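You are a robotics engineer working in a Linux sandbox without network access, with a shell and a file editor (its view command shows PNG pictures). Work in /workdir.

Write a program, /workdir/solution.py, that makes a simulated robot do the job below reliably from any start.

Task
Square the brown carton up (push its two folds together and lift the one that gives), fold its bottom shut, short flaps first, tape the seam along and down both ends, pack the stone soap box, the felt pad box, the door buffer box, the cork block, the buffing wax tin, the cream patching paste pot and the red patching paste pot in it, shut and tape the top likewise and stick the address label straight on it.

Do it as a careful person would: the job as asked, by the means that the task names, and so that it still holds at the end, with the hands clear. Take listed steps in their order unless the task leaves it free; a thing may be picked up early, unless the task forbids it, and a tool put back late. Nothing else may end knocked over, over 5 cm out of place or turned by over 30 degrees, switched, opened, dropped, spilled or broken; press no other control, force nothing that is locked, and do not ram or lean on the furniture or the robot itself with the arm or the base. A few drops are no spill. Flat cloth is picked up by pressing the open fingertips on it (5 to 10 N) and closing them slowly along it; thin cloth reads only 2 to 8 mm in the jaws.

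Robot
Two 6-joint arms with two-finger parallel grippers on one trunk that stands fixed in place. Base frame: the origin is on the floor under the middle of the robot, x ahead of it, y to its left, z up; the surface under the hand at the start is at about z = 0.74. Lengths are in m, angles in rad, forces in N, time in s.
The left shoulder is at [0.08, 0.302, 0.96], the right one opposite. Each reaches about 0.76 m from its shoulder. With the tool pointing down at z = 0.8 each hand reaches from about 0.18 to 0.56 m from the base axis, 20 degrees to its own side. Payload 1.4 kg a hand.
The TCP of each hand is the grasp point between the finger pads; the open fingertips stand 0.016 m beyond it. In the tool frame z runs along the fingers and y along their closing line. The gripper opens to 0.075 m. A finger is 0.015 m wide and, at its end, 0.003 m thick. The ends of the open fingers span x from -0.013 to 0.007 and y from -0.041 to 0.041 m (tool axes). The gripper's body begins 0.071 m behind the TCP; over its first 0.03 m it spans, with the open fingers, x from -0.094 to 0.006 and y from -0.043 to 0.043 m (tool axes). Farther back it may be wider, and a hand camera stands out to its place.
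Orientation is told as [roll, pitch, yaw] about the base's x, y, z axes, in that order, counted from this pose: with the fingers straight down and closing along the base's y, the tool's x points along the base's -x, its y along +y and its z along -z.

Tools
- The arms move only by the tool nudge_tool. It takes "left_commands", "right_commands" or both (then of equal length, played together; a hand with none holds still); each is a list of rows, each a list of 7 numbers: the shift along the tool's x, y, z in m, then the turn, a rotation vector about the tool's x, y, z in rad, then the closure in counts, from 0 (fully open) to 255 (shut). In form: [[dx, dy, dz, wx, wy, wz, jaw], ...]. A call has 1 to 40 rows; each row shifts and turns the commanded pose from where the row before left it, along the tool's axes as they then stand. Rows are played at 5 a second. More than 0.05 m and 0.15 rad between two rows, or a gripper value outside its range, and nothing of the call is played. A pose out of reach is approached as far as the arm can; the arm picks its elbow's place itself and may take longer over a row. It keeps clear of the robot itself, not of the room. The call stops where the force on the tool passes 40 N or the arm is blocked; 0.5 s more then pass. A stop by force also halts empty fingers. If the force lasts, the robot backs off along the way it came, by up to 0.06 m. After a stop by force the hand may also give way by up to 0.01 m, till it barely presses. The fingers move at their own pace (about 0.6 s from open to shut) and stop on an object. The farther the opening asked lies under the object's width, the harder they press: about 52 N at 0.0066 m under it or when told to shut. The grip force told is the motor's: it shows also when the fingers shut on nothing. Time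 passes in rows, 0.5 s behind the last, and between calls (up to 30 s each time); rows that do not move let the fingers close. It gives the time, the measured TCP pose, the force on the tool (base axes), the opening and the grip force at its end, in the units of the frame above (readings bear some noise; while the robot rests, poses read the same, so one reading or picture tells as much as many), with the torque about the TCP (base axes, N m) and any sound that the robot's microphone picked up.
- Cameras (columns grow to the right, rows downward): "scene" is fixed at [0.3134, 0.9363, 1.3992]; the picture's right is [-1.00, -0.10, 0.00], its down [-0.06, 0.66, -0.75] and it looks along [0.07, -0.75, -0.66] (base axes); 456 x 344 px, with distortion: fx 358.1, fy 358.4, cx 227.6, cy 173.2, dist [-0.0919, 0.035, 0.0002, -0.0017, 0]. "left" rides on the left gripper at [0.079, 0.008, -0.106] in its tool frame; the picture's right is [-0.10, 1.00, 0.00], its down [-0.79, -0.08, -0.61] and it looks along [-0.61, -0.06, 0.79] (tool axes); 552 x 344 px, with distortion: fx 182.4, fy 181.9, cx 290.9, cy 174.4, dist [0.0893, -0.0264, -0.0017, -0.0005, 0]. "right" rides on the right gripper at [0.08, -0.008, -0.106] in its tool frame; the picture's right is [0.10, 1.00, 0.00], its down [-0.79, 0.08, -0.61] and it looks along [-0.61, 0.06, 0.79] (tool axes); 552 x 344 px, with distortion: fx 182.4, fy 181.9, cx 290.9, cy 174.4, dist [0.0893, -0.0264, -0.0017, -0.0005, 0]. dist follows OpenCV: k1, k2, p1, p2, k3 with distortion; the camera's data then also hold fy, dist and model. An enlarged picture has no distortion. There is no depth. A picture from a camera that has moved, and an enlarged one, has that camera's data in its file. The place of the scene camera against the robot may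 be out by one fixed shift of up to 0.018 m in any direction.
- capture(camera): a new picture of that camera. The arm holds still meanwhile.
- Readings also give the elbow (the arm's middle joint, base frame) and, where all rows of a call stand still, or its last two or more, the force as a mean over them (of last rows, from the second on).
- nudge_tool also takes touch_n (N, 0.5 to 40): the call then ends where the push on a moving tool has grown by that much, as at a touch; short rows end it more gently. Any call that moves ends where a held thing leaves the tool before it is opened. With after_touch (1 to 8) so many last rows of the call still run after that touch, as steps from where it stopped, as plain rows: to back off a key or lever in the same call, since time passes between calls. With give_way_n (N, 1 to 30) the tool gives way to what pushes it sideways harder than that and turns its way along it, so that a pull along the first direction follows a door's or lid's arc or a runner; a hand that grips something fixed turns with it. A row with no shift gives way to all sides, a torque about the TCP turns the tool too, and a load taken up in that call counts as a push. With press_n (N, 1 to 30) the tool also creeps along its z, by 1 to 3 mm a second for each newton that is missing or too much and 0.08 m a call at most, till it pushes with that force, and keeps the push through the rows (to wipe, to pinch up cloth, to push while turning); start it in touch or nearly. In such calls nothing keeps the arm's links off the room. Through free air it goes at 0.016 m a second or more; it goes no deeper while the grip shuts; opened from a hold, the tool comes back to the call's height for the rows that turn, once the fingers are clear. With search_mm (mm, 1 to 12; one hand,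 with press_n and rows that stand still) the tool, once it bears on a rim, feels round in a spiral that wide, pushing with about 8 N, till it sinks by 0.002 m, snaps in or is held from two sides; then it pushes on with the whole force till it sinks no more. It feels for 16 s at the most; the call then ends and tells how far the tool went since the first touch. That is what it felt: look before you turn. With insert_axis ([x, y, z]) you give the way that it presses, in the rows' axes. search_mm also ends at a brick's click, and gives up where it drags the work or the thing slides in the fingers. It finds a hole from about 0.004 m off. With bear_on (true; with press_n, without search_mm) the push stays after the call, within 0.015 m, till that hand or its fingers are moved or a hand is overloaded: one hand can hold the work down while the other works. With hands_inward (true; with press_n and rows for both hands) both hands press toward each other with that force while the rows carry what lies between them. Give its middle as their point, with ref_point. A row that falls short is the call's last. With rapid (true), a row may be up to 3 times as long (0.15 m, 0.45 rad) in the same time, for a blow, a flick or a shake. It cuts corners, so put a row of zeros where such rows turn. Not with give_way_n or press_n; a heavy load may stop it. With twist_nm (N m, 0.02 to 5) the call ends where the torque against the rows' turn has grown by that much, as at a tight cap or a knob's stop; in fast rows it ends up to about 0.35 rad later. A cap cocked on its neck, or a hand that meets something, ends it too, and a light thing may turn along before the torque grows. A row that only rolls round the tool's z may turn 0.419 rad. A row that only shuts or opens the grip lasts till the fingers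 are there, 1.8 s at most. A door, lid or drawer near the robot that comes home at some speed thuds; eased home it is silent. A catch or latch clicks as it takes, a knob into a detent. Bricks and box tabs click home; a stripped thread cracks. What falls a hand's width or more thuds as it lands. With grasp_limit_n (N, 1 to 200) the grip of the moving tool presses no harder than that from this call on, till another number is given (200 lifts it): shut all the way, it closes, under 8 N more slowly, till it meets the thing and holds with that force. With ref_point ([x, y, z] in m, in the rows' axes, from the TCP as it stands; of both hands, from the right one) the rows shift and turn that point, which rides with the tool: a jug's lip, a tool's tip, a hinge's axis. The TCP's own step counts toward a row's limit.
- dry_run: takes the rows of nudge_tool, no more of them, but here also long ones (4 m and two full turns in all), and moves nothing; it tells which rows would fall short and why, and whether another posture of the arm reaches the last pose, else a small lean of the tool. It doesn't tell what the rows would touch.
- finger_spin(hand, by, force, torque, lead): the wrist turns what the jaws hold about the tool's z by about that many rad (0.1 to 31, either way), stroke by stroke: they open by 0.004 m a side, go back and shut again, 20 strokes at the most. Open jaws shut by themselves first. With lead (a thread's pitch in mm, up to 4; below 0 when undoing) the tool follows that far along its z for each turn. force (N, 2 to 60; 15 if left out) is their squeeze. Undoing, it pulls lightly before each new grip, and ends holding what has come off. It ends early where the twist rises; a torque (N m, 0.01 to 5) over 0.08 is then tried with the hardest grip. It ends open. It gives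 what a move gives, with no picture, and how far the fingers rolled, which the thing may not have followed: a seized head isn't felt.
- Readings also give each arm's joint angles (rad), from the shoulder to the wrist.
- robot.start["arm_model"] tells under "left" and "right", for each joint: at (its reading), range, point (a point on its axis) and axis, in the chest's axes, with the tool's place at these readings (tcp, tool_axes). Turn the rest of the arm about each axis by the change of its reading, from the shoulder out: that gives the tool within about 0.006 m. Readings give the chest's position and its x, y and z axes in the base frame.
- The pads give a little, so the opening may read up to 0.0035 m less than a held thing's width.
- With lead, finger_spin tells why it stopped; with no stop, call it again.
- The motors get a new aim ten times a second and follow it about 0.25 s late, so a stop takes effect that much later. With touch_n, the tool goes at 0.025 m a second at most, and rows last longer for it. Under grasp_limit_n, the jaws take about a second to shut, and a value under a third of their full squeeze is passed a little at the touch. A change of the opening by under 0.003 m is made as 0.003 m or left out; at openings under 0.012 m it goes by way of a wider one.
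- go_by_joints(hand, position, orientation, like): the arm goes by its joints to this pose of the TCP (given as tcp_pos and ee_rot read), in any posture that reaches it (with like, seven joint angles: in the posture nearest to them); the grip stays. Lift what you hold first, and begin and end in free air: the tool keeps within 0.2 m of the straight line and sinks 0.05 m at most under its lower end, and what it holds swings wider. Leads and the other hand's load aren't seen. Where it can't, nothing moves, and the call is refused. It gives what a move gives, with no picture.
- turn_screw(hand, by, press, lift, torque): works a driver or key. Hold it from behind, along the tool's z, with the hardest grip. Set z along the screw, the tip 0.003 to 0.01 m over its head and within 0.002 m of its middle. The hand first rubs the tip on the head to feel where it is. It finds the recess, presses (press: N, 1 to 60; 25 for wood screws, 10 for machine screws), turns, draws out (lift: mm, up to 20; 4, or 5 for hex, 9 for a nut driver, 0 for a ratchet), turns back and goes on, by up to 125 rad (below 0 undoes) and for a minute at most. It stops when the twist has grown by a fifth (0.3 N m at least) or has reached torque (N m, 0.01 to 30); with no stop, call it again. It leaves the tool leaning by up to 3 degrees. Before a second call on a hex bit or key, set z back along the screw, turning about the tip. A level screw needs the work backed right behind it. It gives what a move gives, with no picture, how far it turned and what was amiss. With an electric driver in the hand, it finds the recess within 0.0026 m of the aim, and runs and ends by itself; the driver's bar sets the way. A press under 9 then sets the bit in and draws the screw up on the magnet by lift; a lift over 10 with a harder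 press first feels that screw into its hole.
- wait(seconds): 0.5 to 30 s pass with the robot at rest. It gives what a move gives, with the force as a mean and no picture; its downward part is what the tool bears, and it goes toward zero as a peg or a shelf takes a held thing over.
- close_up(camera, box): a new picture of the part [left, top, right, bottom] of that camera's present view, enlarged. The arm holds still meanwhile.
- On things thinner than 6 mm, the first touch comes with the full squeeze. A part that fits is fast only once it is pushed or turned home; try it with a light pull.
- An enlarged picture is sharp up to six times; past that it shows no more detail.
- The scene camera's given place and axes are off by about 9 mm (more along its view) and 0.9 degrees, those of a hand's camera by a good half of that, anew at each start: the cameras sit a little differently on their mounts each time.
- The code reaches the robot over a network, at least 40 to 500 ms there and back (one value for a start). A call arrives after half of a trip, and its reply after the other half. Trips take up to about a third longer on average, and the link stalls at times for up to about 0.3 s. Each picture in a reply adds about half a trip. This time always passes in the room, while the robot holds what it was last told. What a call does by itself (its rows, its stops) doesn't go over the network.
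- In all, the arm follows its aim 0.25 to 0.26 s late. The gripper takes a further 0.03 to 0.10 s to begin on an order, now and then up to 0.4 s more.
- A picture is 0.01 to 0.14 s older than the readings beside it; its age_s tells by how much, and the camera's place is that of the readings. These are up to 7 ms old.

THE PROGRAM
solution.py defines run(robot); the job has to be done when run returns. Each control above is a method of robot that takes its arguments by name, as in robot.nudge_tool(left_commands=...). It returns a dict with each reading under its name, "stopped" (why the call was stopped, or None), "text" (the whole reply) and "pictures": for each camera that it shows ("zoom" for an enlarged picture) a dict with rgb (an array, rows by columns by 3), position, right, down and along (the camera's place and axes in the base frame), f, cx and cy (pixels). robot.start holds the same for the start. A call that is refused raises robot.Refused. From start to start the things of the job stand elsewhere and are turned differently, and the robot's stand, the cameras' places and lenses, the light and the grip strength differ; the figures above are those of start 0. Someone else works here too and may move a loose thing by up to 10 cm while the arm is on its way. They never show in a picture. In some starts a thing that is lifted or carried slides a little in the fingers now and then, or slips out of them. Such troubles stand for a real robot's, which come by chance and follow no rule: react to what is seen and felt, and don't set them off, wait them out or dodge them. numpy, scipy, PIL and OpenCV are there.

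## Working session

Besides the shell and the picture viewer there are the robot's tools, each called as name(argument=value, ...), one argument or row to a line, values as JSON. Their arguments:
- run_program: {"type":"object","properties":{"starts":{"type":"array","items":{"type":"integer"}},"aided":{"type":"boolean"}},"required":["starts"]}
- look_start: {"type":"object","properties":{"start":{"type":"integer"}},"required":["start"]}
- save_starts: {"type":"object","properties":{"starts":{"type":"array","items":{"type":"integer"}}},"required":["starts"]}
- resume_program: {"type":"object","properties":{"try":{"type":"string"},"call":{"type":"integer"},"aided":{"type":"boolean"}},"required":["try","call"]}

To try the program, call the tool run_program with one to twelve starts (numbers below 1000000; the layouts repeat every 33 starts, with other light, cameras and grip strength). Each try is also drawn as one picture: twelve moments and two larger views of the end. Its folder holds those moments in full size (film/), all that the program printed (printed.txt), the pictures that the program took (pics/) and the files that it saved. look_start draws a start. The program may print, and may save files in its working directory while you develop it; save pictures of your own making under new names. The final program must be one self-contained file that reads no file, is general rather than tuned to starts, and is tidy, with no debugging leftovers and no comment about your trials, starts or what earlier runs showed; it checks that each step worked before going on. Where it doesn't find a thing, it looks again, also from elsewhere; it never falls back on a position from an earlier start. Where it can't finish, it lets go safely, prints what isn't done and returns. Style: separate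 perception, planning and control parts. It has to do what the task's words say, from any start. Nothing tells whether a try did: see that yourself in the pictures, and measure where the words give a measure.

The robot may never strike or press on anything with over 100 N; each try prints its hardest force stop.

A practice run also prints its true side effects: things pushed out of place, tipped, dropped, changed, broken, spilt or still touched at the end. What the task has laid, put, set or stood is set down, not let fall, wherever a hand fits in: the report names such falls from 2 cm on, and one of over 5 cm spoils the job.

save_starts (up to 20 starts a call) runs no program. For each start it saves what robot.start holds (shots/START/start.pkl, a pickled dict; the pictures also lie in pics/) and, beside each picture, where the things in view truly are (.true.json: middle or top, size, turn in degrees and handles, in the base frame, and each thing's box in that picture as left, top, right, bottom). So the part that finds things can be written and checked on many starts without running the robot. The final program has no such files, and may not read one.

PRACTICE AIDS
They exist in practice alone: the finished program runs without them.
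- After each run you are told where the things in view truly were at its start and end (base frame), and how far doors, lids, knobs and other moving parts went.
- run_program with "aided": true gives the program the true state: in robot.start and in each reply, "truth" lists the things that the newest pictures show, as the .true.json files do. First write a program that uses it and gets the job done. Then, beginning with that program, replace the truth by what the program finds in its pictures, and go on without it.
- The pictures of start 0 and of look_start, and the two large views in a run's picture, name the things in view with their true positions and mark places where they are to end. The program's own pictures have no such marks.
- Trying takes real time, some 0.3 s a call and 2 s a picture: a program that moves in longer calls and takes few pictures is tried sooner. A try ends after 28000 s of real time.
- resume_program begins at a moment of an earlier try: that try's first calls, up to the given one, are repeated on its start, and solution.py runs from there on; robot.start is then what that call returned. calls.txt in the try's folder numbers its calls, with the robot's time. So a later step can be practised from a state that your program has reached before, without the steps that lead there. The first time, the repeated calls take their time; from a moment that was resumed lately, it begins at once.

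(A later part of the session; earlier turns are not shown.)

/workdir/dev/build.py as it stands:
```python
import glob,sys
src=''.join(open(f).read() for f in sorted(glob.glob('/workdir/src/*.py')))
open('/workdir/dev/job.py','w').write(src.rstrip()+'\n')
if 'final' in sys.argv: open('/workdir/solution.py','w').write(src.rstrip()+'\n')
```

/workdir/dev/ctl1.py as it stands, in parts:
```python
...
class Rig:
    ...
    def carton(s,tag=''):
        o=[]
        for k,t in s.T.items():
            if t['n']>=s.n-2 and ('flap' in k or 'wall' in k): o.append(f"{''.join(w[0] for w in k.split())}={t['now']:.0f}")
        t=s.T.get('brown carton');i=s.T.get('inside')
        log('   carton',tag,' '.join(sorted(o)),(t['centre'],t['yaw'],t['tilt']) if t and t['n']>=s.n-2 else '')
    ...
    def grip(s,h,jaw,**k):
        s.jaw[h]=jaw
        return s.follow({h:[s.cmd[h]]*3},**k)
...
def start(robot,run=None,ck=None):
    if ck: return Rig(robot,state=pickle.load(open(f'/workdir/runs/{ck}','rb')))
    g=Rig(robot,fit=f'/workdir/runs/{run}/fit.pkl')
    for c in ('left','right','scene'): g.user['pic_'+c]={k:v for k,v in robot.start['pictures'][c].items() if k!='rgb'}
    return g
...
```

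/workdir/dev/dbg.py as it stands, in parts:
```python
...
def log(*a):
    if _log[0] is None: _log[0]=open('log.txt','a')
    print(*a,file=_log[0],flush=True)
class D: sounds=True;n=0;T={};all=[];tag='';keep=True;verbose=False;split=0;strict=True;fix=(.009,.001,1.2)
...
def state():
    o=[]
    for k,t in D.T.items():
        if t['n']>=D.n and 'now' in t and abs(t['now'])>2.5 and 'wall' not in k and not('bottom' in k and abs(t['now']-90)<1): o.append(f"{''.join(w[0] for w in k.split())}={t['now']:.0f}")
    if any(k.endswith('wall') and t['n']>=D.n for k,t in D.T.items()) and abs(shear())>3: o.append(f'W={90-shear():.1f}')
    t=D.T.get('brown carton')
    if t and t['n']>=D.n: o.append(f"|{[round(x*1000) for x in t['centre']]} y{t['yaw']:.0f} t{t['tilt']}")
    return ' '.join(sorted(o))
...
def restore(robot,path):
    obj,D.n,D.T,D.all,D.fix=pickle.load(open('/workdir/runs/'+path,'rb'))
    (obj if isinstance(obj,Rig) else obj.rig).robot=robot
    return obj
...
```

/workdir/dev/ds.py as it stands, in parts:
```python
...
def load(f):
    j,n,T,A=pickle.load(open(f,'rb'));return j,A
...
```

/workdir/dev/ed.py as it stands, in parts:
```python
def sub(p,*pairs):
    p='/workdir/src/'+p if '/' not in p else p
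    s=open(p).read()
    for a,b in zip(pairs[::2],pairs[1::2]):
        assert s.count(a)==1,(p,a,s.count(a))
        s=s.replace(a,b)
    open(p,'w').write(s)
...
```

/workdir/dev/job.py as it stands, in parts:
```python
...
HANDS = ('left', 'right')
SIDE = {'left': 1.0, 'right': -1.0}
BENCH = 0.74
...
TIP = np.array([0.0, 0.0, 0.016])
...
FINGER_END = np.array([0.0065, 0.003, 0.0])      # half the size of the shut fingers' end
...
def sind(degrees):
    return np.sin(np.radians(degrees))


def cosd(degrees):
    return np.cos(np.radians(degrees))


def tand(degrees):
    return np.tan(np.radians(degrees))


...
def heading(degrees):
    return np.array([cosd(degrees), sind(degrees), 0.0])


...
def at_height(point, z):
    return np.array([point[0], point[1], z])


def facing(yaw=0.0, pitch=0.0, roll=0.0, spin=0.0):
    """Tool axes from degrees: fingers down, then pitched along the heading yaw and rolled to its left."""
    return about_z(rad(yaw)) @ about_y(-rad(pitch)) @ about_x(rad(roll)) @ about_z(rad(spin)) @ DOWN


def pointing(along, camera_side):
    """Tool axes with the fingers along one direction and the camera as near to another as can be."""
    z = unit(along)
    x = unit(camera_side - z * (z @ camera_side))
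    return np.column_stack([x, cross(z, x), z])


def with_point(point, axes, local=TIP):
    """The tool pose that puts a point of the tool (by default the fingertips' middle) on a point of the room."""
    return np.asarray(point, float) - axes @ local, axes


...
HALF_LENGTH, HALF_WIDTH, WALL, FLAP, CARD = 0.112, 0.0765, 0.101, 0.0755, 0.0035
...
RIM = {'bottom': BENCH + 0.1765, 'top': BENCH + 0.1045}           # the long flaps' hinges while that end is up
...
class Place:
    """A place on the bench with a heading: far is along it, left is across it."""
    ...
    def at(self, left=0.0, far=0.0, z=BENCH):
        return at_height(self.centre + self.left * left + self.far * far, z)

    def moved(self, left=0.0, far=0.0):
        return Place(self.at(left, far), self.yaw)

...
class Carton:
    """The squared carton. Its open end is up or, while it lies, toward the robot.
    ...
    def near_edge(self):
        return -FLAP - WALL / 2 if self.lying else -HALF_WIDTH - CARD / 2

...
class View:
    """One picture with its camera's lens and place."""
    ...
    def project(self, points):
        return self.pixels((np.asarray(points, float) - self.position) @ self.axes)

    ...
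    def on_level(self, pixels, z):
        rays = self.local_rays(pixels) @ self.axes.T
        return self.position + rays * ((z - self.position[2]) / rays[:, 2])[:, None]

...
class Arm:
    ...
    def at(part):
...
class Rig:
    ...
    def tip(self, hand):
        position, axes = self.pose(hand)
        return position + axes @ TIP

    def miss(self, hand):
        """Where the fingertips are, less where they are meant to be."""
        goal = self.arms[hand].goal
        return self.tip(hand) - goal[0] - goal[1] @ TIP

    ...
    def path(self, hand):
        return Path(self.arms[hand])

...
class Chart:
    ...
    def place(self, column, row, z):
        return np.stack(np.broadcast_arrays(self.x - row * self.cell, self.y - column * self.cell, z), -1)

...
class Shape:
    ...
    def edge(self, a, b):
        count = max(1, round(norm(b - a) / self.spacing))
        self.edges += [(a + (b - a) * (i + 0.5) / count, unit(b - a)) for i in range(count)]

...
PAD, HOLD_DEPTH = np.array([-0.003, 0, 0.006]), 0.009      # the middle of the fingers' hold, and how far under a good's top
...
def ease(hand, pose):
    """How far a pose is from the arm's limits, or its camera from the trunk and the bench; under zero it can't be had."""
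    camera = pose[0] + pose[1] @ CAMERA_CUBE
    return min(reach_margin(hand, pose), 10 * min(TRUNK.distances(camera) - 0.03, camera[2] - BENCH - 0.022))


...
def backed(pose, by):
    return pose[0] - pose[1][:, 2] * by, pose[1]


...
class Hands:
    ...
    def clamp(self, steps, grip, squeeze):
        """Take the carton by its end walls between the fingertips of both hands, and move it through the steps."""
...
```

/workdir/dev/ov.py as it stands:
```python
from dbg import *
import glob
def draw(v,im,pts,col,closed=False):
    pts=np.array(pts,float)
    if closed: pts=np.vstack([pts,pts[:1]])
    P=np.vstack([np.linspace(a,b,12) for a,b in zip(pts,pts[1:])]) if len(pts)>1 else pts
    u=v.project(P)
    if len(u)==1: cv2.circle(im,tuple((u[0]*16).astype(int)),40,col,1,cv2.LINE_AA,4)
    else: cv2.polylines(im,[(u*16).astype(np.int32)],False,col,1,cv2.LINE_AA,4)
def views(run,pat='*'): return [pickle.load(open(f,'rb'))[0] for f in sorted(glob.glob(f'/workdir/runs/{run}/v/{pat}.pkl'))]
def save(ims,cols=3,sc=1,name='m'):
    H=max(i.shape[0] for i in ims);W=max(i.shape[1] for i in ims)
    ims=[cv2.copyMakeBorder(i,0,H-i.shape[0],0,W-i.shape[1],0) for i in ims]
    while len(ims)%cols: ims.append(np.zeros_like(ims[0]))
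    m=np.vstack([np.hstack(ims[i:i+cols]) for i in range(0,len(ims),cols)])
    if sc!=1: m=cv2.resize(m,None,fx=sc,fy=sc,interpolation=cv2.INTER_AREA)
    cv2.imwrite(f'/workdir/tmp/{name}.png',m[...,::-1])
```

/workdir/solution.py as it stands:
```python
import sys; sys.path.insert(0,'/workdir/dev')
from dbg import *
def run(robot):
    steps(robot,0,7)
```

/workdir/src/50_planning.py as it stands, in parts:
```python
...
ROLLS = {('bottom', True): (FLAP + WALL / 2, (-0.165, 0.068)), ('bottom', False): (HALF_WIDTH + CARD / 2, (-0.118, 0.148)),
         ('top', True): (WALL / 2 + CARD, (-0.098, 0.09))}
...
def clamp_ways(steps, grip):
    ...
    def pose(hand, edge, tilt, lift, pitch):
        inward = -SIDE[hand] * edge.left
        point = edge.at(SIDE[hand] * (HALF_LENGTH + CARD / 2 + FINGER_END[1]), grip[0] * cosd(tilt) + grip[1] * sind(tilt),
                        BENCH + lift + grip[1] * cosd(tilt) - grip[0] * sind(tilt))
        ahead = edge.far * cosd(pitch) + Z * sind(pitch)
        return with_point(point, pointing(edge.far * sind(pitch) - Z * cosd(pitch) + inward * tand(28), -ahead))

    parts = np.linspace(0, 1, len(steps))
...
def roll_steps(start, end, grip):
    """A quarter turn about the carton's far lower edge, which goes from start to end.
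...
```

```bash
cd /workdir/dev; cat ed.py l.sh; cat cf.py | head -50; cat > t_p.py <<'E'
from job import *
np.set_printoptions(precision=2,suppress=True,linewidth=200)
def pose(hand,edge,tilt,lift,pitch,grip):
    point = edge.at(SIDE[hand]*HALF_LENGTH, grip[0]*cosd(tilt)+grip[1]*sind(tilt), BENCH+lift+grip[1]*cosd(tilt)-grip[0]*sind(tilt))
    return with_point(point, facing(edge.yaw,pitch), PAD)
for c,yaw in (((0.46,0.072),0),((0.43,0.072),0),((0.44,0.09),6),((0.44,0.05),-6)):
  for gz in (0.07,0.085,0.1):
    e=Place(c,yaw).moved(0,0.126)
    print(c,yaw,gz,[(p,round(ease('left',pose('left',e,0,0,p,(-0.236,gz))),2),round(ease('left',backed(pose('left',e,0,0,p,(-0.236,gz)),0.04)),2),round(ease('right',pose('right',e,0,0,p,(-0.236,gz))),2)) for p in (55,65,75)])
for c,yaw in (((0.42,0),14),((0.45,0),14),((0.42,0),0)):
    e=Place(c,yaw).moved(0,-0.078)
    print(c,yaw,[(p,round(ease('left',pose('left',e,90,0.025,p,(-0.236,0.078))),2),round(ease('right',pose('right',e,90,0.025,p,(-0.236,0.078))),2)) for p in (10,20,30,40,50)])
for hand in HANDS:
  for side in (-1,1):
    for along in (-0.04,0,0.04):
      o=[]
      for lean in (-50,-35,-20,20,35,50):
        best=-9
        for cam in (1,-1):
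          m=min(ease(hand,with_point(p.at(along,side*HALF_WIDTH,RIM['bottom']+FLAP-0.016+0.02),pointing(-Z*cosd(lean)+p.left*sind(lean),cam*p.left),PAD)) for p in (Place((0.42,0),14),Place((0.445,-0.03),52)))
          best=max(best,m)
        o.append(round(best,2))
      print(hand,side,along,o)
E
python3 t_p.py
```

```text
def sub(p,*pairs):
    p='/workdir/src/'+p if '/' not in p else p
    s=open(p).read()
    for a,b in zip(pairs[::2],pairs[1::2]):
        assert s.count(a)==1,(p,a,s.count(a))
        s=s.replace(a,b)
    open(p,'w').write(s)
def cut(p,a,b,new=''):
    p='/workdir/src/'+p;s=open(p).read();i=s.index(a);k=s.index(b,i) if b else len(s);open(p,'w').write(s[:i]+new+s[k:])
#!/bin/bash
# l.sh run [from-checkpoint] [width]
for d in /workdir/runs/${1}_*; do echo "== ${d##*/}"
awk -v c="CKPT $2" 'f||c=="CKPT "{print} index($0,c)==1{f=1}' $d/log.txt | grep -v '^fix\|bench (\|^CKPT' | cut -c1-${3:-170} | uniq; tail -5 $d/printed.txt 2>/dev/null| cut -c1-200; done
from ov import *
def loadfit(f):
    c0,a,c,names,tones_,T,fix=pickle.load(open(f,'rb'));d=os.path.dirname(os.path.dirname(f))
    return c0,a,c,[Sight(pickle.load(open(f'{d}/{n}.pkl','rb'))[0],t) for n,t in zip(names,tones_)],T
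def overlay(shape,s,place):
    v=s.view;im=v.rgb.copy();R=about_z(rad(place.yaw));o=at_height(place.centre,0)
    e,pt=shape.seen_from(R.T@(v.position-o))
    for p,d in e: draw(v,im,[o+R@(p-d*shape.spacing*.25),o+R@(p+d*shape.spacing*.25)],(0,255,255))
    return im[::-1,::-1].copy()
(0.46, 0.072) 0 0.07 [(55, 0.2, np.float64(-0.11), np.float64(0.21)), (65, 0.09, np.float64(-0.13), np.float64(0.2)), (75, -0.31, -0.33, np.float64(-0.06))]
(0.46, 0.072) 0 0.085 [(55, np.float64(0.21), np.float64(-0.11), np.float64(0.21)), (65, 0.09, np.float64(-0.13), np.float64(0.24)), (75, -0.18, -0.13, np.float64(0.09))]
(0.46, 0.072) 0 0.1 [(55, np.float64(0.21), np.float64(-0.11), np.float64(0.21)), (65, 0.1, np.float64(-0.13), np.float64(0.24)), (75, -0.02, -0.09, np.float64(0.24))]
(0.43, 0.072) 0 0.07 [(55, np.float64(-0.09), np.float64(-0.41), np.float64(-0.09)), (65, np.float64(-0.06), np.float64(-0.43), np.float64(-0.06)), (75, -0.41, np.float64(-0.38), np.float64(-0.06))]
(0.43, 0.072) 0 0.085 [(55, np.float64(-0.09), np.float64(-0.41), np.float64(-0.09)), (65, np.float64(-0.06), np.float64(-0.43), np.float64(-0.06)), (75, -0.26, np.float64(-0.38), np.float64(0.01))]
(0.43, 0.072) 0 0.1 [(55, np.float64(-0.09), np.float64(-0.41), np.float64(-0.09)), (65, np.float64(-0.06), np.float64(-0.43), np.float64(-0.06)), (75, -0.07, np.float64(-0.38), np.float64(0.01))]
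(0.44, 0.09) 6 0.07 [(55, np.float64(-0.09), np.float64(-0.42), np.float64(0.14)), (65, np.float64(-0.07), np.float64(-0.43), np.float64(0.17)), (75, -0.21, np.float64(-0.38), np.float64(-0.06))]
(0.44, 0.09) 6 0.085 [(55, np.float64(-0.09), np.float64(-0.42), np.float64(0.14)), (65, np.float64(-0.07), np.float64(-0.43), np.float64(0.17)), (75, -0.05, np.float64(-0.38), np.float64(0.09))]
(0.44, 0.09) 6 0.1 [(55, np.float64(-0.09), np.float64(-0.42), np.float64(0.14)), (65, np.float64(-0.07), np.float64(-0.43), np.float64(0.17)), (75, -0.03, np.float64(-0.38), np.float64(0.24))]
(0.44, 0.05) -6 0.07 [(55, np.float64(0.14), np.float64(-0.18), np.float64(-0.09)), (65, 0.05, np.float64(-0.19), np.float64(-0.07)), (75, -0.42, -0.55, np.float64(-0.06))]
(0.44, 0.05) -6 0.085 [(55, np.float64(0.14), np.float64(-0.18), np.float64(-0.09)), (65, 0.05, np.float64(-0.19), np.float64(-0.07)), (75, -0.28, -0.33, np.float64(0.01))]
(0.44, 0.05) -6 0.1 [(55, np.float64(0.14), np.float64(-0.18), np.float64(-0.09)), (65, 0.07, np.float64(-0.19), np.float64(-0.07)), (75, -0.11, np.float64(-0.14), np.float64(0.01))]
(0.42, 0) 14 [(10, 0.12, -0.0), (20, 0.3, 0.34), (30, 0.48, 0.63), (40, 0.66, 0.9), (50, 0.83, 1.13)]
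(0.45, 0) 14 [(10, 0.05, -0.21), (20, 0.27, 0.26), (30, 0.47, 0.59), (40, 0.68, 0.89), (50, 0.87, 1.19)]
(0.42, 0) 0 [(10, 0.09, 0.09), (20, 0.35, 0.35), (30, 0.59, 0.59), (40, 0.82, 0.82), (50, 1.06, 1.06)]
left -1 -0.04 [0.77, 0.13, -0.49, -1.29, -1.77, -2.16]
left -1 0 [1.07, 0.46, -0.16, -0.94, -1.41, -1.78]
left -1 0.04 [np.float64(0.99), 0.71, 0.17, -0.89, -1.05, -1.41]
left 1 -0.04 [0.47, -0.04, -0.52, -1.24, -1.72, -2.11]
left 1 0 [0.66, 0.18, -0.28, -0.99, -1.35, -1.73]
left 1 0.04 [0.78, 0.37, -0.13, -0.98, -1.0, -1.35]
right -1 -0.04 [-0.81, -0.48, -0.21, -0.34, -0.63, -0.78]
right -1 0 [-0.82, -0.67, -0.31, -0.22, -0.48, -0.77]
right -1 0.04 [-0.82, -0.67, -0.53, -0.14, -0.33, -0.54]
right 1 -0.04 [-1.15, -0.97, -0.78, -1.05, -1.24, -1.44]
right 1 0 [-1.36, -1.15, -0.92, -0.92, -1.08, -1.25]
right 1 0.04 [-1.58, -1.35, -1.09, -0.82, -0.94, -1.08]
```

```bash
cd /workdir; ls runs/087_start59 runs/087_start59/film | head -40; cat dev/layouts.py | head -30; cat dev/dryall.py | head -60
```

```text
runs/087_start59:
calls.txt
ck_00.pkl
ck_01.pkl
ck_02.pkl
ck_03.pkl
film
film.png
log.txt
pics
printed.txt
solution.py
v

runs/087_start59/film:
00_0s.png
01_19s.png
02_45s.png
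03_67s.png
04_100s.png
05_120s.png
06_152s.png
07_188s.png
08_234s.png
09_276s.png
10_372s.png
11_398s.png
import pickle,json,glob,sys
from cam0 import *
X0,X1,Y0,Y1,RES=0.1,1.0,-0.75,0.8,0.004
ims=[]
for s in range(33):
    st=pickle.load(open(f'../shots/{s}/start.pkl','rb'))
    o=View(st['pictures']['scene']).ortho(0.74,X0,X1,Y0,Y1,RES)[...,::-1].copy()
    px=lambda p:(int((Y1-p[1])/RES),int((X1-p[0])/RES))
    for x in (0.2,0.4,0.6,0.8): cv2.line(o,px((x,Y0)),px((x,Y0+.04)),(255,255,0),1);cv2.line(o,px((x,Y1)),px((x,Y1-.04)),(255,255,0),1);cv2.circle(o,px((x,0)),2,(255,255,0),-1)
    cv2.putText(o,str(s),(4,16),0,0.6,(255,0,255),2)
    ims.append(o)
while len(ims)%4: ims.append(ims[0]*0)
for k in range(0,36,20):
    cv2.imwrite(f'../tmp/lay{k//20}.png',np.vstack([np.hstack(ims[i:i+4]) for i in range(k,min(36,k+20),4)]))
for s in range(33):
    T={}
    for f in glob.glob(f'../shots/{s}/pics/*.true.json'):
        for t in json.load(open(f))['things']: T[t['name']]=t
    g=T.get('red tape gun',{}).get('centre');c=T['brown carton'];l=T.get('address label',{})
    print(s,'gun',g and g[:2],'carton',c['centre'][:2],c['yaw'],'label',l.get('centre',[0,0])[:2],l.get('yaw'), 'd',g and np.round(np.array(c['centre'][:2])-g[:2],2), g and l and np.round(np.array(l['centre'][:2])-g[:2],2))
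from dbg_old import *
from s_tape import full,body
from s_gun import world
from s_d2 import goods
from lay import layout
import copy,collections
BOARD={0:(.677,.025,-5),1:(.729,.078,0),2:(.735,.099,-1.3),3:(.728,-.159,.3),4:(.709,.064,1.6),5:(.719,.075,-2.8),6:(.626,-.13,11.2),7:(.769,.103,2.7),8:(.746,-.039,5.1),9:(.73,-.088,.9),10:(.82,.085,2)}
RIG=pickle.load(open('/workdir/runs/083_start33/ck_survey.pkl','rb'))[0].rig
class W: rows=0;bad=None;job=None;width=0
def dplay(s,*paths,**k):
    fr=sys._getframe(1)
    while fr.f_code.co_name in('go','attempt','<listcomp>'): free=True;fr=fr.f_back
    free=sys._getframe(1).f_code.co_name=='go' and fr.f_code.co_name!='see_carton'
    n=max(len(p.rows) for p in paths);hh=bd=cl=9;W.rows+=n+4;H=W.job.hands;who=''
    for i in range(n):
        for p in paths:
            a=s.arms[p.hand];a.goal,a.opening,a.push=p.rows[min(i,len(p.rows)-1)]
        if i%2 and i<n-1: continue
        hull={h:np.vstack([hand_hull(s.arms[h].opening),H.held.get(h,np.zeros((0,4)))]) for h in HANDS}
        b=[full(h,s.arms[h].goal,hull[h]) for h in HANDS]
        hh=min(hh,(cdist(b[0][0],b[1][0])-b[0][1][:,None]-b[1][1]).min());bd=min(bd,*[body(m[:-2],r[:-2]) for m,r in b])
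        for h,(m,r) in zip(HANDS,b):
            if h in [p.hand for p in paths]:
                for nm,B in H.blocks.items():
                    if free and 0<i<n-1 or nm=='board' or (nm in GOODS and fr.f_code.co_name not in('lift_good','set_down','put_in','move_good')) or (nm in('gun','label') and fr.f_code.co_name not in('lift_gun','take_gun','peel_label','lay_gun')):
                        d=(B.distances(m)-r).min()
                        if d<cl: cl,who=d,str(nm)[:8]
    m=min(reach_margin(p.hand,r[0]) for p in paths for r in p.rows);key=f'{fr.f_code.co_name}:{fr.f_lineno}'
    for nm,v,lim in(('reach',m,.03),('hands',hh,.012),('body',bd,.005),('hit '+who,cl,-.002)):
        if v<lim: W.bad[key+' '+nm]=min(W.bad.get(key+' '+nm,9),round(float(v),3))
Rig.play=dplay;Rig.pose=lambda s,h:s.arms[h].goal;Rig.wait=lambda s,t:setattr(W,'rows',W.rows+5*t)
def width(s,h):
    L=sys._getframe(1).f_locals;n=sys._getframe(1).f_code.co_name
    return L['grasp'].span if n=='lift_good' else .022 if n=='lift_gun' else s.arms[h].opening
Rig.width=width
Job.still_there=lambda s,*a,**k:True
class E:
    look=lambda *a:None
job.tape_cover=lambda *a:[1,1,1]
class F: score=edges=1;sure=True
job.fit_carton=lambda c,*a:(c,F)
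def dry(s,stop=None):
    L,gun,bench=world(s);_,c,a=layout(s)
    if not c[:2].any(): c,a=np.array([.5,.09,.74]),-28
    j=Job.__new__(Job);j.rig=copy.deepcopy(RIG);j.hands=Hands(j.rig);j.places={};j.carton=None;j.eyes=E();j.bench=bench;W.job=j;W.bad={};W.rows=0
    for h in HANDS: j.rig.arms[h].goal=REST[h];j.rig.arms[h].push=ZERO
    b=BOARD.get(s)
    if b: j.hands.blocks['board']=Board(Place(b[:2],b[2]))
    j.stations=Stations(bench,j.hands.blocks['board'].front if b else 9)
    for t,p in {**goods(s),'gun':gun,'label':L,'flat':Place(c,a).moved(-FLAT_WALL)}.items(): j.note(t,p)
    t=time.time();o=''
    for g in GOODS:
        if g not in j.places: j.note(g,Place([.5,.6-.07*len(o)],0));o+='?'
    try:
        for f in(j.make_room,j.square_up,j.stand_up,j.fold_shut,j.tape,j.turn_over,j.pack,j.fold_shut,j.tape,j.put_gun_back,j.stick_label,j.let_go):
            f()
            if f.__name__==stop: break
    except Trouble as e: o+=' TROUBLE '+str(e)
    return j,o+' %ds cpu%.0f'%(W.rows/5,time.time()-t)
if __name__=='__main__':
```

View /workdir/start0/pics/000_scene.png

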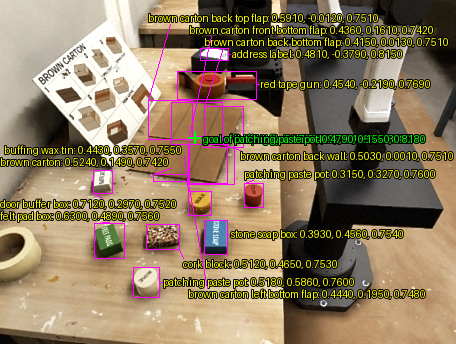

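```bash
cd /workdir/dev; grep -n -A8 "def body" s_tape.py; cat > t_q.py <<'E'
from job import *
import pickle
st=pickle.load(open('../shots/0/start.pkl','rb'))
v=View(st['pictures']['scene'],'scene')
im=cv2.resize(v.rgb[...,::-1],None,fx=3,fy=3,interpolation=cv2.INTER_CUBIC)
im=np.uint8(255*(im/255.)**0.5)
for z,col in ((0.93,(0,255,0)),(0.86,(0,255,255)),(0.80,(255,0,255))):
    for a,b in (((.14,-.38),(.14,.38)),((.14,.38),(-.14,.38))):
        p=v.project(np.array([at_height(np.array(a)+(np.array(b)-a)*t,z) for t in np.linspace(0,1,20)]))*3+1
        cv2.polylines(im,[np.int32(p)],False,col,1)
cv2.imwrite('../tmp/m.png',im[:,760:])
E
python3 t_q.py
```

```text
16:def body(m,r):
17-    m,r=m[:-3],r[:-3]
18-    d=np.stack([m[:,0]-.14,np.abs(m[:,1])-.38,m[:,2]-.93],1);a=np.linalg.norm(np.maximum(d,0),axis=1)+np.minimum(d.max(1),0)-r
19-    b=np.hypot(m[:,0]+.03,m[:,1])-.06-r
20-    return min(a.min(),b.min())
21-H22=hand_hull(.022)
22-def path(top): 
23-    h=.114+.0115
24-    return [(-h,top-.055,0),(-h,top,0),(-.05,top+.011,-5),(.05,top+.011,-25),(.11,top+.011,-42),(h,top-.055,-42)]
```

View /workdir/tmp/m.png

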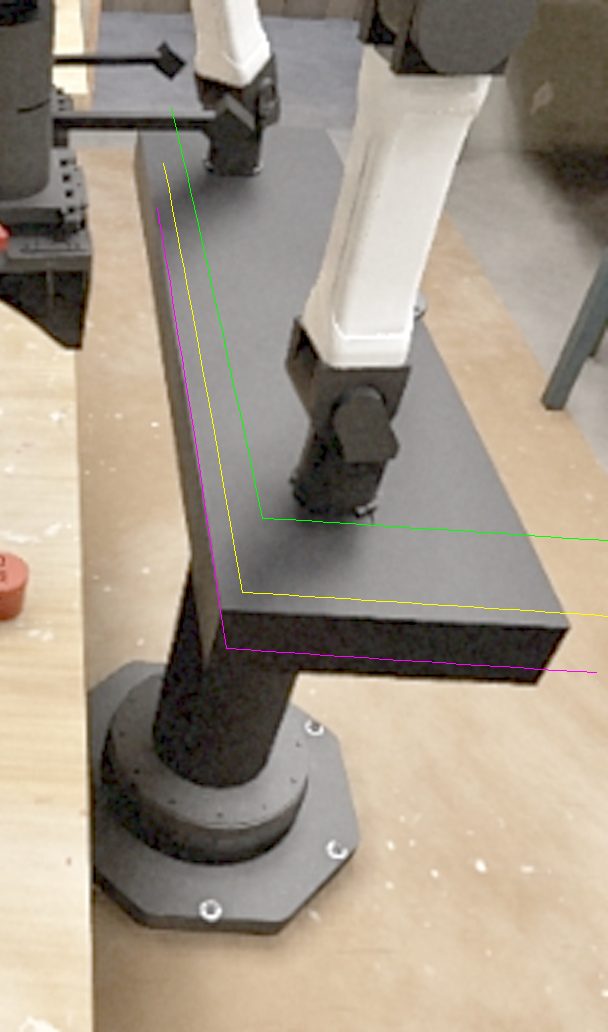

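```bash
cd /workdir/dev; cat > t_q.py <<'E'
from job import *
import pickle
np.set_printoptions(precision=3,suppress=True)
st=pickle.load(open('../shots/0/start.pkl','rb'))
v=View(st['pictures']['scene'],'scene')
f=lambda x,y:[((x+760)-1)/3,(y-1)/3]
for z in (0.85,0.87,0.89):
    print(z,v.on_level([f(222,608),f(569,627),f(138,133),f(325,128),f(340,492),f(235,165)],z)[:,:2].tolist() and v.on_level([f(222,608),f(569,627),f(138,133),f(325,128),f(340,492),f(235,165)],z)[:,:2].round(3).tolist())
for z in (0.77,0.79,0.81): print(z,v.on_level([f(205,668),f(538,684)],z)[:,:2].round(3).tolist())
E
python3 t_q.py; grep -h "board\|bench (" ../runs/08[457]_*/log.txt | grep -o "bench (.*" | tr '\n' ' '; cat > t_b.py <<'E'
from dbg import *
import glob
for f in sorted(glob.glob('../runs/08[3457]_*/ck_0[0]*.pkl')):
    j=pickle.load(open(f,'rb'))[0];b=j.hands.blocks.get('board');print(f.split('/')[2][4:],int(f.split('/')[2][9:])%33,b and round(b.front,3),round(j.bench.centre[0],3),end=' | ')
E
python3 t_b.py
```

```text
0.85 [[0.153, 0.387], [-0.098, 0.384], [0.164, -0.503], [-0.098, -0.56], [0.042, 0.246], [0.046, -0.411]]
0.87 [[0.159, 0.407], [-0.083, 0.404], [0.17, -0.45], [-0.083, -0.505], [0.052, 0.271], [0.055, -0.362]]
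0.89 [[0.165, 0.427], [-0.068, 0.424], [0.175, -0.398], [-0.068, -0.451], [0.062, 0.296], [0.065, -0.312]]
0.77 [[0.15, 0.374], [-0.111, 0.368]]
0.79 [[0.155, 0.392], [-0.097, 0.386]]
0.81 [[0.161, 0.41], [-0.084, 0.404]]
bench (231,48,0.2) bench (252,-108,-0.9) bench (188,-52,-0.0) bench (329,66,2.5) bench (287,40,-2.8) bench (343,52,-0.4) bench (296,37,-1.8) bench (251,98,-1.5) bench (331,116,2.7) bench (196,7,3.1) bench (243,104,-0.0) bench (194,-1,0.2) start33 0 0.657 0.231 | start36 3 0.727 0.252 | start39 6 0.585 0.188 | start43 10 0.818 0.329 | start44 11 0.748 0.287 | start49 16 0.638 0.343 | start51 18 0.781 0.296 | start55 22 0.698 0.251 | start59 26 0.812 0.331 | start60 27 0.587 0.196 | start62 29 0.698 0.243 | start65 32 0.674 0.194 | 
```

```bash
cd /workdir; cat runs/086*/solution.py; cat runs/086*/log.txt | cut -c1-200 | head -30; cat tmp/50_pinch.py | grep -n -A32 "def pinch\|def flap_way" | head -60
```

```text
import sys; sys.path.insert(0,'/workdir/dev')
from dbg import *
def each(s,tag,hs):
    t=D.T['brown carton'];yaw=t['yaw']+90;tl=t['tilt'];c=np.array(t['centre'])
    ax=-heading(yaw)*cosd(tl)+Z*sind(tl);up=heading(yaw)*sind(tl)+Z*cosd(tl);lf=heading(yaw+90)
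    log(tag,*[(np.array([ax,up,lf])@(s.tip(h)-c)*1e3).round().astype(int) for h in HANDS],*[(s.miss(h)*1e3).round().astype(int) for h in HANDS],state())
def run(robot):
    D.verbose=('clamp',);D.split=3;D.each=each
    j=restore(robot,'085_start51/ck_02.pkl')
    edge,grip=ROLLS['bottom',True];after=Carton(j.stations.fold,'bottom',False)
    j.hands.clamp(roll_steps(j.carton.place.moved(0,edge),j.stations.rolls[0],after.place.moved(0,after.near_edge()),grip),grip,7)
#120 t=238 clamp L[406,219,868] e[-3,-1,-3] F[-4,-1,0] w0 R[440,-84,876] e[5,4,5] F[-6,-2,-1] w0 |[468,68,742] y-85 t0
#121 t=239 clamp L[403,205,818] e[-7,0,-4] F[-1,1,3] w0 R[436,-68,826] e[2,5,4] F[0,-1,1] w0 |[468,68,742] y-85 t0
#122 t=240 clamp L[407,204,820] e[-3,0,-2] F[-4,2,1] w0 R[435,-71,822] e[1,2,1] F[1,0,2] w0 |[468,68,742] y-85 t0
#123 t=241 clamp L[411,205,822] e[0,0,0] F[-6,1,1] w0 R[434,-73,820] e[0,0,-1] F[1,1,2] w0 |[468,68,742] y-85 t0
 .3 [ 41  66 118] [  46   68 -114] [-1 -1  0] [-3  0  2] |[468, 68, 742] y-85 t0
 .6 [ 42  67 113] [  45   69 -108] [ 0 -6  1] [-1  6  3] |[469, 68, 742] y-85 t0
 .9 [ 42  67 113] [  45   69 -108] [ 0 -6  1] [-2  6  3] |[469, 68, 742] y-85 t0
 .3 [ 45  72 113] [  44   74 -109] [ 2 -7 -1] [1 5 1] W=93.5 |[436, 53, 776] y-87 t14
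 .6 [ 46  72 114] [  44   74 -107] [ 3 -6  0] [0 5 2] W=95.3 |[410, 38, 810] y-89 t31
 .9 [ 49  71 114] [  40   74 -108] [ 2 -6  3] [-3  5 -1] W=96.2 |[399, 25, 832] y-92 t42
 .12 [ 46  67 117] [  44   76 -104] [ 0 -7 -3] [-4  4  2] W=96.4 |[377, 4, 836] y-93 t47
 .15 [ 46  70 117] [  43   76 -105] [ 1 -5  0] [-5  6  2] W=96.6 |[350, -4, 837] y-94 t47
 .18 [ 43  68 118] [  44   78 -105] [-3 -5 -2] [-6  7  5] W=95.2 |[355, -4, 840] y-93 t52
 .21 [ 40  66 119] [  38   82 -103] [-3 -4 -2] [-2  7  6] W=95.4 |[362, -4, 843] y-94 t56
 .24 [ 40  66 119] [  37   82 -103] [-3 -5  2] [-2  7  6] W=95.6 |[369, -4, 847] y-94 t62
 .27 [ 37  66 120] [  35   82 -101] [ 1 -6  6] [ 3  7 10] W=96.6 |[380, -6, 854] y-94 t68
 .30 [ 37  62 120] [  35   81 -100] [ 7 -4  6] [-1  8 11] W=97.0 |[374, -10, 854] y-90 t69
 .33 [ 37  63 120] [  34   82 -100] [ 8 -4  6] [-1  7 10] W=97.0 |[361, -18, 854] y-83 t69
 .36 [ 34  61 121] [  31   81 -101] [ 6 -3  4] [-2  5  9] W=97.0 |[362, -18, 854] y-83 t67
 .39 [ 35 -34 127] [  45    7 -121] [-3 -2 -4] [-1  5  6] |[422, -3, 866] y-85 t90
 .42 [ 80 -32 136] [  79    7 -133] [ 1 -3  1] [-2  4  0] |[422, -3, 866] y-85 t90
 .45 [ 99 -32 139] [ 103    9 -134] [ 1 -3  0] [-1  5  4] |[422, -3, 866] y-85 t90
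158:def pinch_pose(hinge, yaw, tilt, rise):
159-    """The left hand, raised by rise degrees, on the edge of a long flap that points at the robot and tilt degrees up."""
160-    flap, back = (-heading(yaw) * cosd(angle) + Z * sind(angle) for angle in (tilt, rise))
161-    left = heading(yaw + 90)
162-    return hinge + flap * (FLAP - 0.02) + left * 0.012, pointing(-back * cosd(40) - left * sind(40), left)
163-
164-
165-def stand_way(lying, end):
166-    """The left hand's way to stand the lying carton up by its upper long flap."""
167-    height = RIM['bottom'] - BENCH
168-    first = Place(lying.at(0, height - WALL / 2), lying.yaw)
169-    last = Place(end.at(0, -HALF_WIDTH - CARD / 2), end.yaw)
170-    way = []
171-    for tilt, rise, moved, turned_by, lift in ((0, 15, 0, 0, 0), (5, 15, 0, 0, 0), (16, 18, 0, 0, 0.002),
172-                                               (35, 37, 0.25, 0, 0.005), (55, 57, 0.6, 0, 0.01), (70, 72, 0.85, 0.3, 0.02),
173-                                               (85, 87, 1, 1, 0.015), (90, 92, 1, 1, 0.008), (90, 91, 1, 1, 0)):
174-        edge = Place(first.toward(last, moved).centre, first.toward(last, turned_by).yaw)
175-        hinge = edge.at(0, (2 * HALF_WIDTH + CARD / 2) * sind(tilt) - height * cosd(tilt),
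176-                        BENCH + lift + height * sind(tilt) + (2 * HALF_WIDTH + CARD / 2) * cosd(tilt))
177-        way.append(pinch_pose(hinge, edge.yaw, tilt, rise))
178-    return way
179-
180-
181-class Flap:
182-    """How one hand's shut fingertips turn a flap, inward (sense 1) or outward, from the angle that it rests at.
183-
184-    The left hand takes the left short flap and the far long one. Each hand reaches in from its own side with its camera
185-    outward: that way it fits between the long flaps."""
186-
187-    def __init__(self, hand, carton, rim, short, rest, sense):
188-        self.short, self.rest, self.sense = short, rest, sense
189-        self.end, self.aside = carton.left * SIDE[hand], carton.far
190-        if short:
```

```bash
cd /workdir/dev; python3 - <<'E'
from ed import *
sub('50_planning.py',"""        return with_point(point, pointing(edge.far * sind(pitch) - Z * cosd(pitch) + inward * tand(28), -ahead))
""","""        axes = pointing(edge.far * sind(pitch) - Z * cosd(pitch) + inward * tand(28), inward * tand(20) - ahead)
        return with_point(point, axes, TIP + X * FINGER_END[0])
""")
E
python3 build.py; cat > ../solution.py <<'E'
import sys; sys.path.insert(0,'/workdir/dev')
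from dbg import *
def each(s,tag,hs):
    t=D.T['brown carton'];yaw=t['yaw']+90;tl=t['tilt'];c=np.array(t['centre'])
    ax=-heading(yaw)*cosd(tl)+Z*sind(tl);up=heading(yaw)*sind(tl)+Z*cosd(tl);lf=heading(yaw+90)
    log(tag,*[(np.array([ax,up,lf])@(s.tip(h)-c)*1e3).round().astype(int) for h in HANDS],*[(s.miss(h)*1e3).round().astype(int) for h in HANDS],state())
def run(robot):
    D.verbose=('clamp',);D.split=3;D.each=each
    j=restore(robot,'085_start51/ck_02.pkl')
    edge,grip=ROLLS['bottom',True];after=Carton(j.stations.fold,'bottom',False)
    j.hands.clamp(roll_steps(j.carton.place.moved(0,edge),after.place.moved(0,after.near_edge()),grip),grip,5)
E
```

```text
(no output)
```

resume_program(
  try="runs/085_start51",
  call=119,
  aided=true,
)

```text
start 51: the program ran to its end; ended at 269 s after 22 calls; force stops 0; side effects: none; picture: runs/088_start51/film.png
truly, at the start (base frame, m): brown carton middle [0.429, 0.129, 0.742], turned -56.0 degrees; stone soap box middle [0.566, 0.324, 0.754], turned 37.0 degrees; brown carton inside top [0.392, 0.104, 0.818], turned -56.0 degrees; felt pad box middle [0.421, 0.532, 0.756], turned -9.0 degrees; door buffer box middle [0.721, 0.286, 0.752], turned 56.0 degrees; cork block middle [0.676, 0.146, 0.753], turned 108.0 degrees; buffing wax tin middle [0.436, 0.432, 0.755], turned 76.0 degrees; patching paste pot middle [0.474, 0.336, 0.76], turned 32.0 degrees; patching paste pot middle [0.651, 0.454, 0.76], turned 48.0 degrees; address label middle [0.62, -0.412, 0.815], turned -55.0 degrees; brown carton front bottom flap middle [0.356, 0.079, 0.742], turned to 0.0 degrees (shut 90.0, open 0.0); brown carton left bottom flap middle [0.339, 0.111, 0.748], turned to 0.0 degrees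 (shut 90.0, open 0.0); brown carton back bottom flap middle [0.439, -0.045, 0.751], turned to 0.0 degrees (shut 90.0, open 0.0); brown carton left wall middle [0.41, 0.158, 0.748], turned to 2.0 degrees (shut 90.0, open 0.0); brown carton back wall middle [0.513, 0.004, 0.751], turned to 178.0 degrees (shut 90.0, open 0.0); red tape gun middle [0.504, -0.219, 0.769], turned 7.0 degrees
truly, at the end (base frame, m): brown carton middle [0.338, -0.013, 0.866], turned -73.0 degrees; stone soap box middle [0.566, 0.324, 0.754], turned 37.0 degrees; brown carton inside top [0.412, 0.009, 0.911], turned -73.0 degrees; felt pad box middle [0.421, 0.532, 0.756], turned -9.0 degrees; door buffer box middle [0.721, 0.286, 0.752], turned 56.0 degrees; cork block middle [0.379, 0.369, 0.753], turned 66.0 degrees; buffing wax tin middle [0.436, 0.432, 0.755], turned 76.0 degrees; patching paste pot middle [0.474, 0.336, 0.76], turned 32.0 degrees; patching paste pot middle [0.651, 0.454, 0.76], turned 48.0 degrees; address label middle [0.62, -0.412, 0.815], turned -55.0 degrees; brown carton right bottom flap middle [0.445, -0.099, 0.951], turned to 0.1 degrees (shut 90.0, open 0.0); brown carton left bottom flap middle [0.379, 0.115, 0.951], turned to 0.0 degrees (shut 90.0, open 0.0); brown carton right wall middle [0.445, -0.099, 0.866], turned to 88.5 degrees (shut 90.0, open 0.0); brown carton left wall middle [0.379, 0.115, 0.866], turned to 88.5 degrees (shut 90.0, open 0.0); brown carton front bottom flap middle [0.338, -0.013, 0.955], turned to 0.2 degrees (shut 90.0, open 0.0); brown carton back bottom flap middle [0.486, 0.029, 0.955], turned to 0.1 degrees (shut 90.0, open 0.0)
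truly, parts that move: brown carton front bottom flap turns from 90 (shut) to 0 (open) degrees: 0 at the start, 0 to 0.2 on the way, 0.2 at the end; brown carton left bottom flap turns from 90 (shut) to 0 (open) degrees: 0 at the start, 0 to 0 on the way, 0 at the end; brown carton back bottom flap turns from 90 (shut) to 0 (open) degrees: 0 at the start, 0 to 0.1 on the way, 0.1 at the end; brown carton left wall turns from 90 (shut) to 0 (open) degrees: 2 at the start, 2 to 92.4 on the way, 88.5 at the end; brown carton back wall turns from 90 (shut) to 0 (open) degrees: 178 at the start, 87.6 to 178 on the way, 87.6 at the end; brown carton right bottom flap turns from 90 (shut) to 0 (open) degrees: 0.1 at the start, 0.1 to 0.1 on the way, 0.1 at the end; brown carton back top flap turns from 90 (shut) to 0 (open) degrees: 0.1 at the start, 0.1 to 0.1 on the way, 0.1 at the end; brown carton right wall turns from 90 (shut) to 0 (open) degrees: 92.4 at the start, 88.5 to 92.4 on the way, 88.5 at the end
```

```bash
cd /workdir; cat runs/088*/log.txt | cut -c1-200
```

```text
#120 t=238 clamp L[412,220,869] e[-4,-1,-4] F[-5,-1,0] w0 R[445,-87,877] e[4,2,5] F[-5,-2,0] w0 |[468,68,742] y-85 t0
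#121 t=240 clamp L[409,208,818] e[-8,1,-4] F[0,2,2] w0 R[441,-70,826] e[1,4,4] F[0,-1,2] w0 |[468,68,742] y-85 t0
#122 t=241 clamp L[414,206,821] e[-3,-1,-2] F[-4,1,1] w0 R[442,-72,824] e[2,2,2] F[5,1,-1] w0 |[468,68,742] y-85 t0
#123 t=242 clamp L[416,206,822] e[-1,-1,-1] F[-6,1,1] w0 R[439,-75,820] e[-2,-1,-3] F[4,2,-2] w0 |[468,68,742] y-85 t0
 .3 [ 33  68 118] [  39   66 -116] [ 2 -2  2] [-2  0 -1] |[468, 68, 742] y-85 t0
 .6 [ 35  69 114] [  37   68 -111] [ 1 -6  2] [0 6 2] |[469, 68, 742] y-85 t0
 .9 [ 35  69 114] [  37   68 -110] [ 1 -7  2] [0 6 2] |[469, 68, 742] y-85 t0
 .3 [ 35  71 114] [  38   70 -112] [-2 -8 -2] [ 1  3 -3] |[423, 43, 787] y-82 t21
 .6 [ 38  73 114] [  36   71 -113] [-1 -7 -1] [ 1  4 -4] |[387, 22, 835] y-81 t47
 .9 [ 41  76 115] [  41   75 -112] [ 0 -7  0] [-2  3  0] |[342, -2, 907] y-80 t97
 .12 [ 43  74 115] [  42   76 -113] [-1 -7 -2] [-1  3 -3] |[310, -21, 914] y-78 t99
 .15 [ 43  75 115] [  40   76 -113] [ 1 -7 -1] [-2  2 -3] |[260, -43, 921] y-77 t98
 .18 [ 41  75 115] [  39   75 -113] [-2 -7  2] [-2  3 -1] |[266, -42, 906] y-76 t97
 .21 [ 41  75 115] [  41   76 -112] [-1 -7  0] [-1  3  0] |[278, -39, 884] y-76 t96
 .24 [ 42  73 116] [  41   75 -111] [-1 -7  1] [-4  3  0] |[297, -34, 871] y-77 t92
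 .27 [ 41  75 115] [  41   76 -111] [-2 -7  3] [-3  4  3] |[314, -30, 866] y-76 t90
 .30 [ 41  75 115] [  40   77 -111] [-3 -8  7] [-1  4  6] |[330, -26, 866] y-76 t90
 .33 [ 38  76 114] [  37   77 -112] [-4 -9  8] [-1  4  8] |[340, -25, 866] y-75 t90
 .36 [ 35  79 115] [  35   77 -113] [-3 -7  5] [-1  3  6] |[339, -25, 866] y-75 t90
 .39 [ 26  77 129] [  33   76 -126] [-5 -5 -4] [-1  3  3] |[339, -24, 866] y-75 t90
 .42 [ 71  82 138] [  67   77 -137] [ 0 -5  1] [-1  3 -2] |[339, -24, 866] y-75 t90
 .45 [ 88  82 141] [  88   77 -139] [ 0 -4 -1] [ 0  3 -2] |[339, -24, 866] y-75 t90
```

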